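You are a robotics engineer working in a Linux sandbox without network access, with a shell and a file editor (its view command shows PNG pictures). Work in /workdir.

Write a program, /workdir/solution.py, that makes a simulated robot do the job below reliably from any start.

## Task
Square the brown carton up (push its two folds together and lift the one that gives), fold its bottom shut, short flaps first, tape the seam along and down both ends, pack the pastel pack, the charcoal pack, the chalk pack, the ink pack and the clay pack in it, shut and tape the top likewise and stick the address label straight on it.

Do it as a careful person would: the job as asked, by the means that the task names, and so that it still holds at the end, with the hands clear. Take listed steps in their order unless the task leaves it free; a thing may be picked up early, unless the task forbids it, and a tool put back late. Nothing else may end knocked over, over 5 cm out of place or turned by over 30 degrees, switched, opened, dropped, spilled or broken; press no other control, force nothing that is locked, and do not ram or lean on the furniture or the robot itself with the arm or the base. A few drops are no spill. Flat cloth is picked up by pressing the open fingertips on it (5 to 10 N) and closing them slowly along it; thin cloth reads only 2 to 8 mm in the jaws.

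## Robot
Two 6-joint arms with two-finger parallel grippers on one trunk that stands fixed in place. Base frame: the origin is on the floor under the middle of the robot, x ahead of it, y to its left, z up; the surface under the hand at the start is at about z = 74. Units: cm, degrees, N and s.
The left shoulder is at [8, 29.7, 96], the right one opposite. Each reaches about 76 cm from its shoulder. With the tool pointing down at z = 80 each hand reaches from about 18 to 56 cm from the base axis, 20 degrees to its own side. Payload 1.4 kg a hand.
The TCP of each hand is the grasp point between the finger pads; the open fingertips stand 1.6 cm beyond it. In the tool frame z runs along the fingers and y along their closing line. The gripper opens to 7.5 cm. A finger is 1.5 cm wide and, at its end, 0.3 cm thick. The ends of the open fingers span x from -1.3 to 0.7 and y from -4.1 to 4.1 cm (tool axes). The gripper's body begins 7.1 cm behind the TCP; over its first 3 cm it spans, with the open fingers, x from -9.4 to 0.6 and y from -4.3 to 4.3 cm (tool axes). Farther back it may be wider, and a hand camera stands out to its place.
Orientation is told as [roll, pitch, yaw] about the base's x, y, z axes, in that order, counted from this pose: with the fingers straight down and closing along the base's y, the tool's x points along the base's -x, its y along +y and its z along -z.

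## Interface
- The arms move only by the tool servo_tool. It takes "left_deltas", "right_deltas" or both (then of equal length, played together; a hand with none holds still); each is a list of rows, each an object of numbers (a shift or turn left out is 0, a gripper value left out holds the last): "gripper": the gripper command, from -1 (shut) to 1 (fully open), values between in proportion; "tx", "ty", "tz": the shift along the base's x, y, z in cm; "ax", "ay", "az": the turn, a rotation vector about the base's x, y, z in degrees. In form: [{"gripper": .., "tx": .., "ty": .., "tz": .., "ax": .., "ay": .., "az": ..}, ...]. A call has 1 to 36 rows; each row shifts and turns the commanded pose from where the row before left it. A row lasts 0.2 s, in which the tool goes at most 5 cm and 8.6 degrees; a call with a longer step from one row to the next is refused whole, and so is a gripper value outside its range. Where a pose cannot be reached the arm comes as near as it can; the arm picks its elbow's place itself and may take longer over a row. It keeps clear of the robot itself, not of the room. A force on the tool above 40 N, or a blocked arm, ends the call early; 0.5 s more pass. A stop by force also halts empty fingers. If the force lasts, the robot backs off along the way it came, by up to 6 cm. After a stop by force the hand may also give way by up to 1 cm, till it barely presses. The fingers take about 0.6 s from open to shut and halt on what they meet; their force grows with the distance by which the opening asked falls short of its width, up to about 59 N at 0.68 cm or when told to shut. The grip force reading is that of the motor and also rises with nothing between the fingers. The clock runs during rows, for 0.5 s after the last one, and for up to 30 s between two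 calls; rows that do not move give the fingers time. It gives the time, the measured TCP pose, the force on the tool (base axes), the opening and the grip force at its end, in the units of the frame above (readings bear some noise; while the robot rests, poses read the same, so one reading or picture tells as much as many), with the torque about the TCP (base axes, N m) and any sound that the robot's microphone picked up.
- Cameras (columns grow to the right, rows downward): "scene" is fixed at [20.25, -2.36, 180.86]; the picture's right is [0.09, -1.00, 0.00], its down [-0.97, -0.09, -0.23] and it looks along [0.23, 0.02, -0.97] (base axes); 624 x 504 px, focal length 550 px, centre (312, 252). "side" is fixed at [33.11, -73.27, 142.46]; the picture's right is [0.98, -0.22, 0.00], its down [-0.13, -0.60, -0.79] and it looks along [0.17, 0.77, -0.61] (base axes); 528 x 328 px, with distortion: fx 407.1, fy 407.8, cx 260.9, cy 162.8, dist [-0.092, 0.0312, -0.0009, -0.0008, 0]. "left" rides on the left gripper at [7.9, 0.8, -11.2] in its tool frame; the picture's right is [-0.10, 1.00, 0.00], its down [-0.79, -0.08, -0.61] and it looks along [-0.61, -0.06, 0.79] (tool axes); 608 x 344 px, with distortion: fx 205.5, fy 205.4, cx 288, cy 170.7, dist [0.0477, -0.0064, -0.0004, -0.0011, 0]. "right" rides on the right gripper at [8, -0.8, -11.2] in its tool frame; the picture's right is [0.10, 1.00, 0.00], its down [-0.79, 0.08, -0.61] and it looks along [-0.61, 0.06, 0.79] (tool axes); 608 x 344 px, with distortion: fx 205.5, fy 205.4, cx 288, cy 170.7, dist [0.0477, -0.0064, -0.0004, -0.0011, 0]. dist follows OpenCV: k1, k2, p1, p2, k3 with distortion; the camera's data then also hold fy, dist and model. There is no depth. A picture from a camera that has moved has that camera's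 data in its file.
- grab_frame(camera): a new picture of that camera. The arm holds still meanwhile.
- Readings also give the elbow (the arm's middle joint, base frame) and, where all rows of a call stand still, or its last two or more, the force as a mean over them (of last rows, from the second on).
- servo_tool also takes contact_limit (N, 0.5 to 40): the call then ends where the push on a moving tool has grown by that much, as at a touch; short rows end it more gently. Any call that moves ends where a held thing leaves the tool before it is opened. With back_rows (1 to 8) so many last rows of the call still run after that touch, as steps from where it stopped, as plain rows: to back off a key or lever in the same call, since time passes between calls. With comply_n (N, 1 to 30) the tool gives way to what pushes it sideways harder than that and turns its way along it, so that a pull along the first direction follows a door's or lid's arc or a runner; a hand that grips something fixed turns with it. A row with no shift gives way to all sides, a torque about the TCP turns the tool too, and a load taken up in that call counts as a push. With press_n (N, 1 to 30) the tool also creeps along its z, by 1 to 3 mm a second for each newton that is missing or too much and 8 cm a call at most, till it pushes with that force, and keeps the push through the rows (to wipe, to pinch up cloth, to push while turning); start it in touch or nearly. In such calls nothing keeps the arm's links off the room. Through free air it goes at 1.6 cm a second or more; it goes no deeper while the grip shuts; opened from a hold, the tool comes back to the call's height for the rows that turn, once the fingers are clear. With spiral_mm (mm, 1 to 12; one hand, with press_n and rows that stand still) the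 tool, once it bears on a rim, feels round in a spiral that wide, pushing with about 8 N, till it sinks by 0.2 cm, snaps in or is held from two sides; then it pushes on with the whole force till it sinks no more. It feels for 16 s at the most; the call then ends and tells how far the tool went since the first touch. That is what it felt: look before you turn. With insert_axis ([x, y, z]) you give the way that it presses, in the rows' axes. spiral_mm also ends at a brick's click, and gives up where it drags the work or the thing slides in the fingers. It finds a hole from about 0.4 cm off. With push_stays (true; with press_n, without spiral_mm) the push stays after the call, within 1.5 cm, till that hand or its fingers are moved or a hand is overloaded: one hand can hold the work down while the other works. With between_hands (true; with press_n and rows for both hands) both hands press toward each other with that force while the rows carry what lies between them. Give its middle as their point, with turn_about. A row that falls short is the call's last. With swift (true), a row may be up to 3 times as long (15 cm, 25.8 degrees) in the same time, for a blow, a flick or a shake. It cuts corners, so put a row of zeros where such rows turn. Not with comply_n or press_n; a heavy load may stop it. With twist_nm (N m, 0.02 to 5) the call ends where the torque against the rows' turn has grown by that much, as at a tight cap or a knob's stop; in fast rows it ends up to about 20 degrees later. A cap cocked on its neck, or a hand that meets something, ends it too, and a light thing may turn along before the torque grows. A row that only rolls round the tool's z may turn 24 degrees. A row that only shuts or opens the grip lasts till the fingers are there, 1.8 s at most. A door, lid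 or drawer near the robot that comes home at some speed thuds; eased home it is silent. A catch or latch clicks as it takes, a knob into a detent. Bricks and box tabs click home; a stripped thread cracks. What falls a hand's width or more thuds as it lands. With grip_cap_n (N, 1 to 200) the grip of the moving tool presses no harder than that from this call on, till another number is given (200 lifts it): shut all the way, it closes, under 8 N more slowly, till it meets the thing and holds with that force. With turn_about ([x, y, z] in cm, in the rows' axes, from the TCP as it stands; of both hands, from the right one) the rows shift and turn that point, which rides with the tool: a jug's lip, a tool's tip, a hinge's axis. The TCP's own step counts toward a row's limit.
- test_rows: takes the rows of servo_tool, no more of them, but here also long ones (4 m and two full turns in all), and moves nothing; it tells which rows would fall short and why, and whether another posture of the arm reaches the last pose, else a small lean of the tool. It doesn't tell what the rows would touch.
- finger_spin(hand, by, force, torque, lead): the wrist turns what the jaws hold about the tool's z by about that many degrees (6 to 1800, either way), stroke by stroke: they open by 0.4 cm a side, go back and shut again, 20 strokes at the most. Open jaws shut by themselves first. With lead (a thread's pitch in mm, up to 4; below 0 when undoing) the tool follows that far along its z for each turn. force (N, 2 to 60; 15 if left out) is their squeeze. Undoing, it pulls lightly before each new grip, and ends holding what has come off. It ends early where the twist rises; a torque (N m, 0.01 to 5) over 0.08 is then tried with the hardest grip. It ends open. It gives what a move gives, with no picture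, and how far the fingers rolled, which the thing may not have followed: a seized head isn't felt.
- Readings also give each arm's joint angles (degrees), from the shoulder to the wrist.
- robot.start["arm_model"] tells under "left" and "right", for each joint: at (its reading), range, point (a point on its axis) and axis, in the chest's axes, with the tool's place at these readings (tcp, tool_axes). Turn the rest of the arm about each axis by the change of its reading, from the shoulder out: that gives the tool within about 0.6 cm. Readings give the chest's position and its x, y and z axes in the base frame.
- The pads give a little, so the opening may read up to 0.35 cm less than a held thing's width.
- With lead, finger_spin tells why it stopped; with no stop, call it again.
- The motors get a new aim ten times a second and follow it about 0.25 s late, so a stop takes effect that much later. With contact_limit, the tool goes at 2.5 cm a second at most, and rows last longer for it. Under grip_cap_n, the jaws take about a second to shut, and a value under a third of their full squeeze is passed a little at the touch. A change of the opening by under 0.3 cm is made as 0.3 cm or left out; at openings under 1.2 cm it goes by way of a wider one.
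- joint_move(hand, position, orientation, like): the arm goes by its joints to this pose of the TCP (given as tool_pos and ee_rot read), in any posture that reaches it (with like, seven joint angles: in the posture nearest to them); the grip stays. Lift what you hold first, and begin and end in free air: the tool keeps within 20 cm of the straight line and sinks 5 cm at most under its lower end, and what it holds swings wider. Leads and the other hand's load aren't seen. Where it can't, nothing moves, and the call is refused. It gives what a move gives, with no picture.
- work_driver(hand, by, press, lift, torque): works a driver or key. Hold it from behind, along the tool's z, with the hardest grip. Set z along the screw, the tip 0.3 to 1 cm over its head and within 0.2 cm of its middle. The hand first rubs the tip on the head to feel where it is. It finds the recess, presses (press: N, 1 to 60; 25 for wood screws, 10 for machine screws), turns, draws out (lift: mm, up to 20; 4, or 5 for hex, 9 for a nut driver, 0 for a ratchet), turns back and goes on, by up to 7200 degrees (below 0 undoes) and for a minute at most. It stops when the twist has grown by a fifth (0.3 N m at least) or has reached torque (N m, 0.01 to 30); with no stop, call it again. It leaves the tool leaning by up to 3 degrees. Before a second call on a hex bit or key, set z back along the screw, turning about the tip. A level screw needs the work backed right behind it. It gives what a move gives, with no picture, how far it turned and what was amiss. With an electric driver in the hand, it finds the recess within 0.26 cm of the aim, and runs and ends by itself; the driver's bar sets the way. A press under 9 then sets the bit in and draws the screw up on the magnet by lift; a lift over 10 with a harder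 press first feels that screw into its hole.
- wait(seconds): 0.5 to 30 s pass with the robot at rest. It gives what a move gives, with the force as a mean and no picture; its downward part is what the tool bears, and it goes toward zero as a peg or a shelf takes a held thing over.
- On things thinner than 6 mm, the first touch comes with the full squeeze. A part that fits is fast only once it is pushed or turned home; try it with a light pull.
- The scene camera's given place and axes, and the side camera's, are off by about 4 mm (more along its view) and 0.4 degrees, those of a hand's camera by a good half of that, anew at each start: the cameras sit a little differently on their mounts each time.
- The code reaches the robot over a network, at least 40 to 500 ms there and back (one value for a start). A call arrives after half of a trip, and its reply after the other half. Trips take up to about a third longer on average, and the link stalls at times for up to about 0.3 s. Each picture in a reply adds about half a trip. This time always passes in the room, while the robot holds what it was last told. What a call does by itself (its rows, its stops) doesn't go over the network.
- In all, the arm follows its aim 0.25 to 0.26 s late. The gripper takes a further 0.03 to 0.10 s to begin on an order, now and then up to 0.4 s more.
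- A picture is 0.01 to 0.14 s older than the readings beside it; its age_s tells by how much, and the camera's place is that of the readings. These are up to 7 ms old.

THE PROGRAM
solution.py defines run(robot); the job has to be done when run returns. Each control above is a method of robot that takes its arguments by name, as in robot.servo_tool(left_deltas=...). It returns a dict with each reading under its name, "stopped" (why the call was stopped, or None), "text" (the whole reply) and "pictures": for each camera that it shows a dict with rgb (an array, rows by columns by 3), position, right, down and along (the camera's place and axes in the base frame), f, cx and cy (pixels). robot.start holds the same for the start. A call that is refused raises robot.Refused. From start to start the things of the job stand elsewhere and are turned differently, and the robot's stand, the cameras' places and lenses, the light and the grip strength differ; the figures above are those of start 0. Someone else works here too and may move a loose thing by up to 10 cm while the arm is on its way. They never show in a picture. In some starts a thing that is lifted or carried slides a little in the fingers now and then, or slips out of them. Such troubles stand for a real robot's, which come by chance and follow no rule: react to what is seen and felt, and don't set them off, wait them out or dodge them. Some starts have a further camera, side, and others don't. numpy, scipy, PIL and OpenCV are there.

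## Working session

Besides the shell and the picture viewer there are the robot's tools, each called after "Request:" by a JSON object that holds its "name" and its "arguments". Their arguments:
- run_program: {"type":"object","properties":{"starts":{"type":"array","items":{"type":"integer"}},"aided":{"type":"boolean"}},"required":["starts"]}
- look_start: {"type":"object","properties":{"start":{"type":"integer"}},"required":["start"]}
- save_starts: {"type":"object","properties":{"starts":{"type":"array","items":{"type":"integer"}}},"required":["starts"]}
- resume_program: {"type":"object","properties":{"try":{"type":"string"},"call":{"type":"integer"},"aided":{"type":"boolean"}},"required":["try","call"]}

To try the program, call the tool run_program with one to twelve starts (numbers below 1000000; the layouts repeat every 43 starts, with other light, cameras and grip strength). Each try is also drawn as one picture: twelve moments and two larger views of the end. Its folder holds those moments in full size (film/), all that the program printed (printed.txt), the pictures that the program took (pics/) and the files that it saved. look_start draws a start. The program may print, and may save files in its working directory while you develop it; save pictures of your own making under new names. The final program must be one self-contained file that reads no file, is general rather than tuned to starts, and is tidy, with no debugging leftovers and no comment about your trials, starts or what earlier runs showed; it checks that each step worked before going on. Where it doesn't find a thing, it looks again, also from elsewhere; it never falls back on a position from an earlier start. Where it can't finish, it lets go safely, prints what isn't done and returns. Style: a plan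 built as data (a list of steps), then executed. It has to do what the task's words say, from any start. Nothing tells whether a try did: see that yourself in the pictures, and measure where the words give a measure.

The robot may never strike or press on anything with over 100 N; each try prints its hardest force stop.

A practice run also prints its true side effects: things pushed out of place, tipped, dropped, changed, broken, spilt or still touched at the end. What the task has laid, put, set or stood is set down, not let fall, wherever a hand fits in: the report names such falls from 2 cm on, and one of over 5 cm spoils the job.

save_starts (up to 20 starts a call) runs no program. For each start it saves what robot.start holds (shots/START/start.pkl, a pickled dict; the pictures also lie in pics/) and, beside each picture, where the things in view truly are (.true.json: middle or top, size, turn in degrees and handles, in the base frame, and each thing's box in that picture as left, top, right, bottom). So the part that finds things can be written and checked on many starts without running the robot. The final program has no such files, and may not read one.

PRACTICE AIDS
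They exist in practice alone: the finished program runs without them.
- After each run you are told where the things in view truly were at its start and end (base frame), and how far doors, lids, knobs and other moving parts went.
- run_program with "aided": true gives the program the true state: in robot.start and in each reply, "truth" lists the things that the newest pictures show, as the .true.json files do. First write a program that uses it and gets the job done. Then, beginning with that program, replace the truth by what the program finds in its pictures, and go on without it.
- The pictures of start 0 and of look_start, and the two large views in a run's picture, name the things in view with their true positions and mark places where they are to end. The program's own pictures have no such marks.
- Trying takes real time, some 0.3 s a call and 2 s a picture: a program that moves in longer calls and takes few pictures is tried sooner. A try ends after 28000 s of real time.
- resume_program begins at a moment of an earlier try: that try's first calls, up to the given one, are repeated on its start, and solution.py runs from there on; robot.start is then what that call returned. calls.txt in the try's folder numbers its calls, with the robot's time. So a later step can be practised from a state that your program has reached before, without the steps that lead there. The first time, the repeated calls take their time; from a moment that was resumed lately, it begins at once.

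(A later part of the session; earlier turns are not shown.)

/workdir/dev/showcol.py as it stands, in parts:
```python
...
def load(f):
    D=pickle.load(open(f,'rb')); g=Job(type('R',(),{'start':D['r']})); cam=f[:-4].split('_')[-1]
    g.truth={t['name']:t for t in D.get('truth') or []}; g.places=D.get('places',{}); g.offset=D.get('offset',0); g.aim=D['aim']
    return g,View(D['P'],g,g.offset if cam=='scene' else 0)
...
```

View /workdir/v/a.png

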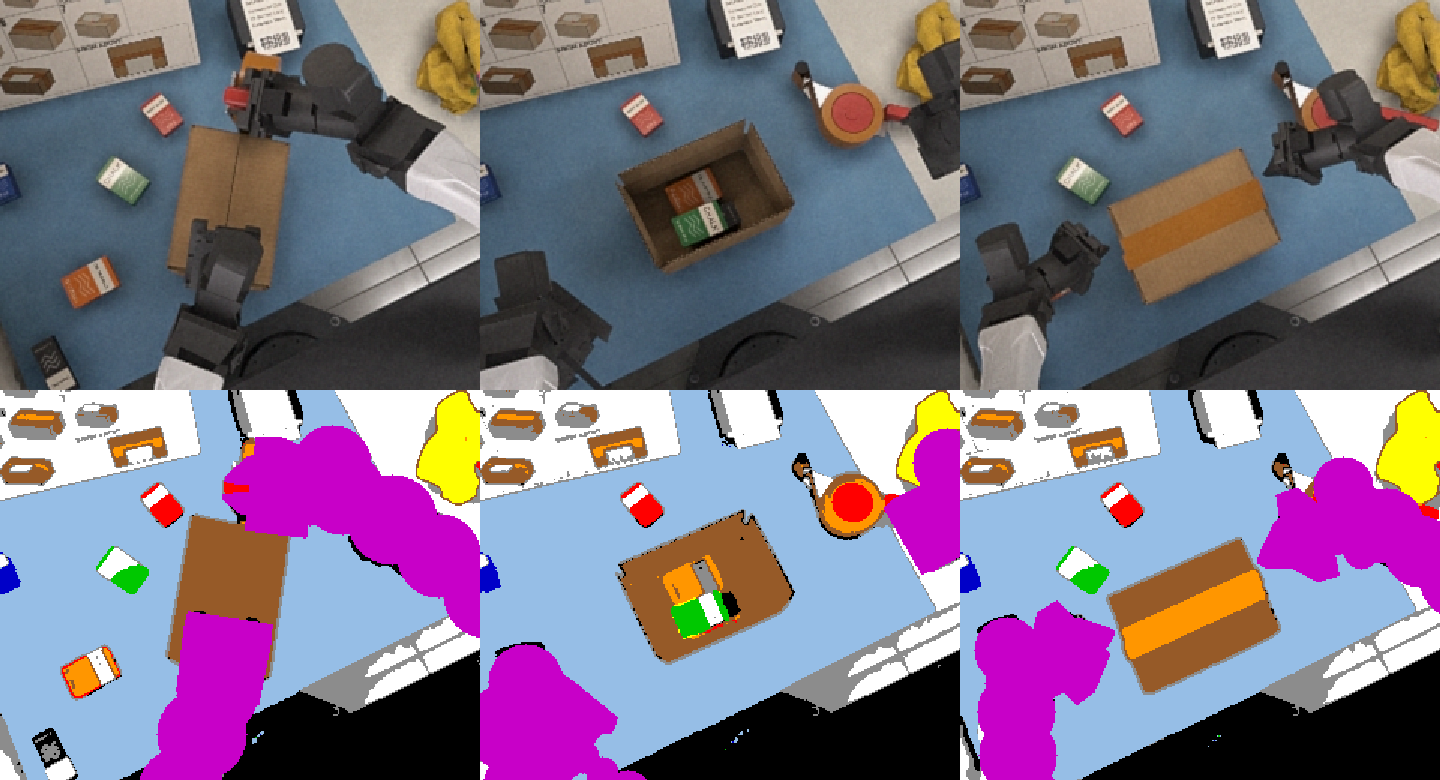

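```bash
cd /workdir; python3 - <<'E'
import json,glob
d=json.load(open('shots/0/pics/000_scene.true.json')); print(d.keys())
for t in d['things']:
    if 'goal' in t['name'] or 'label' in t['name'] or 'gun' in t['name'] or t['name']=='brown carton': print(t)
for k in d:
    if k!='things': print(k,str(d[k])[:900])
E
ls runs/081_start9 | head -20; cut -c1-220 runs/037_start39/printed.txt | head -16;  cut -c1-220 runs/028_start39/printed.txt | head; cut -c1-200 runs/044_start39/printed.txt | head -40
```

```text
dict_keys(['time_s', 'things'])
{'name': 'brown carton', 'centre': [40.0, 3.1, 74.2], 'size': [22.0, 10.1, 0.4], 'yaw': -71.0, 'tilt': 0, 'foot_top_z': [74.0, 74.3]}
{'name': 'address label', 'centre': [71.5, -22.8, 81.5], 'size': [7.6, 11.4, 0.0], 'yaw': -119.0, 'tilt': 0, 'foot_top_z': [81.4, 81.6], 'box': [411, 96, 474, 160]}
time_s 0.0
calls.txt
ck_survey.pkl
film
film.png
log.txt
p001_survey_scene.pkl
p001_survey_scene.png
p002_survey_scene.pkl
p002_survey_scene.png
p003_survey_scene.pkl
p003_survey_scene.png
p004_survey_scene.pkl
p004_survey_scene.png
p005_gun_right.pkl
p005_gun_right.png
p006_label_right.pkl
p006_label_right.png
p007_pastel_left.pkl
p007_pastel_left.png
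p008_pastel_left.pkl
[42] pre l t75.9 p[17.5  1.3 99.1] e[0. 0. 0.] dq[-0.   0.1 -0.2  0.1  0.   0. ] F[-0.7, -0.7, 1.0] w7.5  ["left hand out of reach, approached as far as the arm can: row 21 (row 21: the arm would meet the robot's body; s
[43] in l t78.3 p[24.3  1.9 97.2] e[-0.2 -0.   0.1] dq[ 0.7  1.3  0.5 -3.5  1.5 -2. ] F[-1.8, -0.6, 1.4] w7.5   
in c [33.2  2.3 85.4] yaw 11 axis [[-0.98, -0.19, 0.0]] shear 91.3 {} 
[45] shut l t80.4 p[24.4  1.8 97.8] e[-0.1 -0.2  0.7] dq[ 0.7  1.3  0.3 -5.6  2.  -3.3] F[-0.1, 0.2, 3.2] w0.27   
shut c [33.1  2.3 85.4] yaw 11 axis [[-0.98, -0.2, 0.01]] shear 91.2 {'lb': -9} 
(16, 11) c [32.5  2.4 89.2] yaw 11 axis [[-0.93, -0.19, 0.31]] shear 86.9 {} 
(45, 28) c [35.1 -0.9 93.2] yaw 27 axis [[-0.56, -0.33, 0.76]] shear 85.8 {'lb': -2} 
(60, 52) c [37.6 -3.  94. ] yaw 51 axis [[-0.22, -0.31, 0.93]] shear 85.8 {'lb': -4} 
(72, 72) c [38.  -2.6 92.2] yaw 71 axis [[0.01, -0.16, 0.99]] shear 85.8 {'lb': -5} 
(88, 105) c [38.8 -1.  90.6] yaw -255 axis [[-0.02, 0.17, 0.98]] shear 85.8 {'lb': -6} 
[57] down l t93.1 p[33.3  8.6 95.3] e[-0.4 -0.2  0.2] dq[ 0.3 -0.1 -0.6  1.1 -1.2 -0.9] F[-1.9, 2.7, 1.8] w0.26   
down c [39.  -1.2 86.6] yaw -255 axis [[0.0, 0.0, 1.0]] shear 85.8 {'lb': -5} 
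[59] level l t94.8 p[33.4  8.1 95.2] e[-0.5 -0.2  0.2] dq[ 0.1 -0.3 -0.5  0.9 -1.5 -1.2] F[-1.8, 3.0, 1.3] w0.25   
level c [39.  -1.3 86.6] yaw -256 axis [[0.0, 0.0, 1.0]] shear 85.4 {'lb': 2} 
open c [39.  -1.3 86.6] yaw -256 axis [[0.0, 0.0, 1.0]] shear 85.4 {} 
CHECKPOINT up call 63 t 99.1
dr 2.96
138 ang 135.0 lw [36.5, -18.3, 89.6] 99.0 tipL [ 35.47 -11.61  90.88] tipR [ 37.51 -23.66  89.21] F [-3.7, 3.1, 2.9] [-3.3, 1.6, -0.1] 
held ang 135.0 lw [36.5, -18.4, 89.6] 99.0 tipL [ 35.46 -11.69  90.89] tipR [ 37.61 -23.74  89.24] F [-2.2, 1.3, 4.6] [-3.0, 1.7, 0.3] 
120 ang 129.1 lw [36.0, -12.1, 91.4] 101.0 tipL [34.12 -5.45 92.64] tipR [ 36.94 -19.41  93.73] F [2.6, -3.1, 0.3] [2.4, -1.6, -0.5] 
100 ang 112.2 lw [34.7, -5.7, 94.9] 101.0 tipL [33.05  1.28 95.82] tipR [ 35.83 -12.8   96.8 ] F [2.2, -0.7, 1.8] [2.5, -1.0, 0.9] 
84 ang 97.8 lw [33.7, -0.4, 96.3] 101.0 tipL [32.19  6.78 97.01] tipR [34.66 -7.19 97.08] F [1.5, -0.4, 4.1] [2.7, -0.4, 1.5] 
free ang 91.3 lw [33.2, 2.0, 96.5] 101.0 tipL [31.15 11.2  98.43] tipR [ 35.1  -10.08  99.94] F [0.2, -0.6, -1.0] [-1.6, 0.4, -1.5] 
CHECKPOINT sq call 40 t 68.6
start c [39.  -1.3 86.6] yaw 109.0 axis [[0.0, 0.0, 1.0]] shear 85.4  F [-2.  4. -2.] [2. 1. 1.]
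held c [39.  -0.9 86.6] yaw 110.0 axis [[0.0, 0.0, 1.0]] shear 87.1 lb3 F [-1. -1.  4.] [2. 0. 0.]
goal 30 th 29 r 6.5 F 6.0 dr 0.0 c [39.  -0.9 86.6] yaw 110.0 axis [[0.0, 0.0, 1.0]] shear 87.1 lb3 rb26 F [-2.  3.  1.] [ 2. -4.  3.]
goal 45 th 54 r 5.5 F 6.1 dr -0.4 c [39.  -0.9 86.6] yaw 110.0 axis [[0.0, 0.0, 1.0]] shear 87.1 lb3 rb52 F [-2.  3.  3.] [ 3. -0.  5.]
goal 70 th 72 r 4.8 F 5.0 dr -0.2 c [39.  -0.9 86.6] yaw 110.0 axis [[0.0, 0.0, 1.0]] shear 87.1 lb3 rb71 F [-0.  1.  2.] [ 2. -0.  7.]
goal 88 th 83 r 4.6 F 4.8 dr 0.4 c [39.2 -0.8 86.6] yaw 110.0 axis [[0.0, 0.0, 1.0]] shear 87.3 lb3 rb83 F [0. 2. 3.] [-0. -4.  8.]
goal 99 th 95 r 4.6 F 5.3 dr 1.1 c [39.3 -0.6 86.6] yaw 110.0 axis [[0.0, 0.0, 1.0]] shear 87.4 lb3 rb96 F [-0.  0.  2.] [-1. -4.  9.]
goal 111 th 117 r 6.5 F 5.8 dr 1.5 c [39.4 -0.5 86.6] yaw 110.0 axis [[0.0, 0.0, 1.0]] shear 87.4 lb3 rb117 F [-1.  1.  3.] [-0.  1.  3.]
goal 133 th 137 r 5.9 F 5.1 dr 1.1 c [39.4 -0.5 86.6] yaw 110.0 axis [[0.0, 0.0, 1.0]] shear 87.4 lb3 rb135 F [ 0. -1.  2.] [0. 0. 4.]
goal 153 th 157 r 5.9 F 4.7 dr 1.0 c [39.4 -0.5 86.6] yaw 110.0 axis [[0.0, 0.0, 1.0]] shear 87.4 lb3 rb155 F [-0. -1.  4.] [-1.  2.  2.]
held c [39.4 -0.5 86.6] yaw 110.0 axis [[0.0, 0.0, 1.0]] shear 87.4 lb3 rb158 F [ 1. -1.  3.] [-2.  1.  1.]
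free c [39.4 -0.5 86.6] yaw 110.0 axis [[0.0, 0.0, 1.0]] shear 87.3 lb3 rb106 F [-0.  1.  2.] [-2. -2. -2.]
held c [38.6 -0.8 86.6] yaw 106.0 axis [[0.0, 0.0, 1.0]] shear 91.3 lb3 rb92 F [0. 0. 2.] [-0.  0. -0.]
changed c [38.7 -0.8 86.7] yaw 105.0 axis [[0.0, 0.0, 1.0]] shear 91.3 rb92 F [ 1.  1. -2.] [ 0.  1. -0.]
goal 30 th 35 r 6.3 F 6.0 dr 0.0 c [38.9 -1.4 86.6] yaw 105.0 axis [[0.0, 0.0, 1.0]] shear 87.4 lb33 rb92 F [-3.  5.  2.] [ 2. -1. -1.]
goal 51 th 38 r 3.1 F 5.4 dr -0.3 c [38.9 -1.4 86.7] yaw 105.0 axis [[0.0, 0.0, 1.0]] shear 87.4 lb34 rb92 F [0. 4. 4.] [ 1. -4.  0.]
goal 54 th 40 r 3.1 F 6.9 dr 1.3 c [38.9 -1.4 86.7] yaw 104.0 axis [[0.0, 0.0, 1.0]] shear 87.4 lb34 rb92 F [-2.  8.  3.] [ 1. -5. -0.]
goal 56 th 41 r 3.2 F 8.6 dr 1.5 c [38.9 -1.4 86.7] yaw 104.0 axis [[0.0, 0.0, 1.0]] shear 87.4 lb36 rb92 F [-2.  8.  5.] [ 1. -6. -0.]
goal 57 th 46 r 3.2 F 10.4 dr 1.5 c [38.8 -1.6 86.7] yaw 104.0 axis [[0.0, 0.0, 1.0]] shear 87.4 lb43 rb92 F [-1.  6.  7.] [-1. -6. -0.]
goal 62 th 60 r 3.2 F 11.0 dr 1.5 c [38.8 -1.6 86.7] yaw 104.0 axis [[0.0, 0.0, 1.0]] shear 87.4 lb62 rb92 F [ 0.  6. 11.] [ 1. -5. -1.]
goal 76 th 73 r 2.7 F 11.0 dr 1.5 c [39.  -1.6 86.7] yaw 104.0 axis [[0.0, 0.0, 1.0]] shear 87.4 lb91 rb92 F [-3.  7. 17.] [ 1. -5. -1.]
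goal 89 th 123 r 5.6 F 11.0 dr 1.5 c [38.7 -1.  86.7] yaw 104.0 axis [[0.0, 0.0, 1.0]] shear 90.5 lb131 rb92 F [ 1. -1.  3.] [-0.  1.  0.]
goal 139 th 163 r 7.1 F 7.0 dr 1.5 c [38.8 -0.6 86.7] yaw 105.0 axis [[0.0, 0.0, 1.0]] shear 92.4 lb163 rb92 F [-2. -2.  3.] [-2.  4.  0.]
held c [38.8 -0.6 86.7] yaw 105.0 axis [[0.0, 0.0, 1.0]] shear 92.4 lb163 rb92 F [-2. -2.  3.] [-0.  3. -1.]
free c [38.9 -0.5 86.7] yaw 105.0 axis [[0.01, 0.0, 1.0]] shear 92.4 lb96 rb92 F [-1.  2. -2.] [0. 1. 0.]
later c [38.9 -0.5 86.7] yaw 105.0 axis [[0.01, 0.0, 1.0]] shear 92.4 lb96 rb92 F [-2.  2. -2.] [-0.  0. -0.]
CHECKPOINT short call 124 t 171.2
```

```bash
cd /workdir; ls -la parts
```

```text
total 60
drwxr-xr-x 2 agent agent  4096 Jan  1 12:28 .
drwxr-xr-x 9 agent agent  4096 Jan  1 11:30 ..
-rw-r--r-- 1 agent agent  1712 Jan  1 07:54 p0_head.py
-rw-r--r-- 1 agent agent 12427 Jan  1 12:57 p1_motion.py
-rw-r--r-- 1 agent agent  8057 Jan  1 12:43 p2_sight.py
-rw-r--r-- 1 agent agent  7346 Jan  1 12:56 p3_things.py
-rw-r--r-- 1 agent agent  4216 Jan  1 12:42 p4_job.py
-rw-r--r-- 1 agent agent  4665 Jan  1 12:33 p7_packs.py
```

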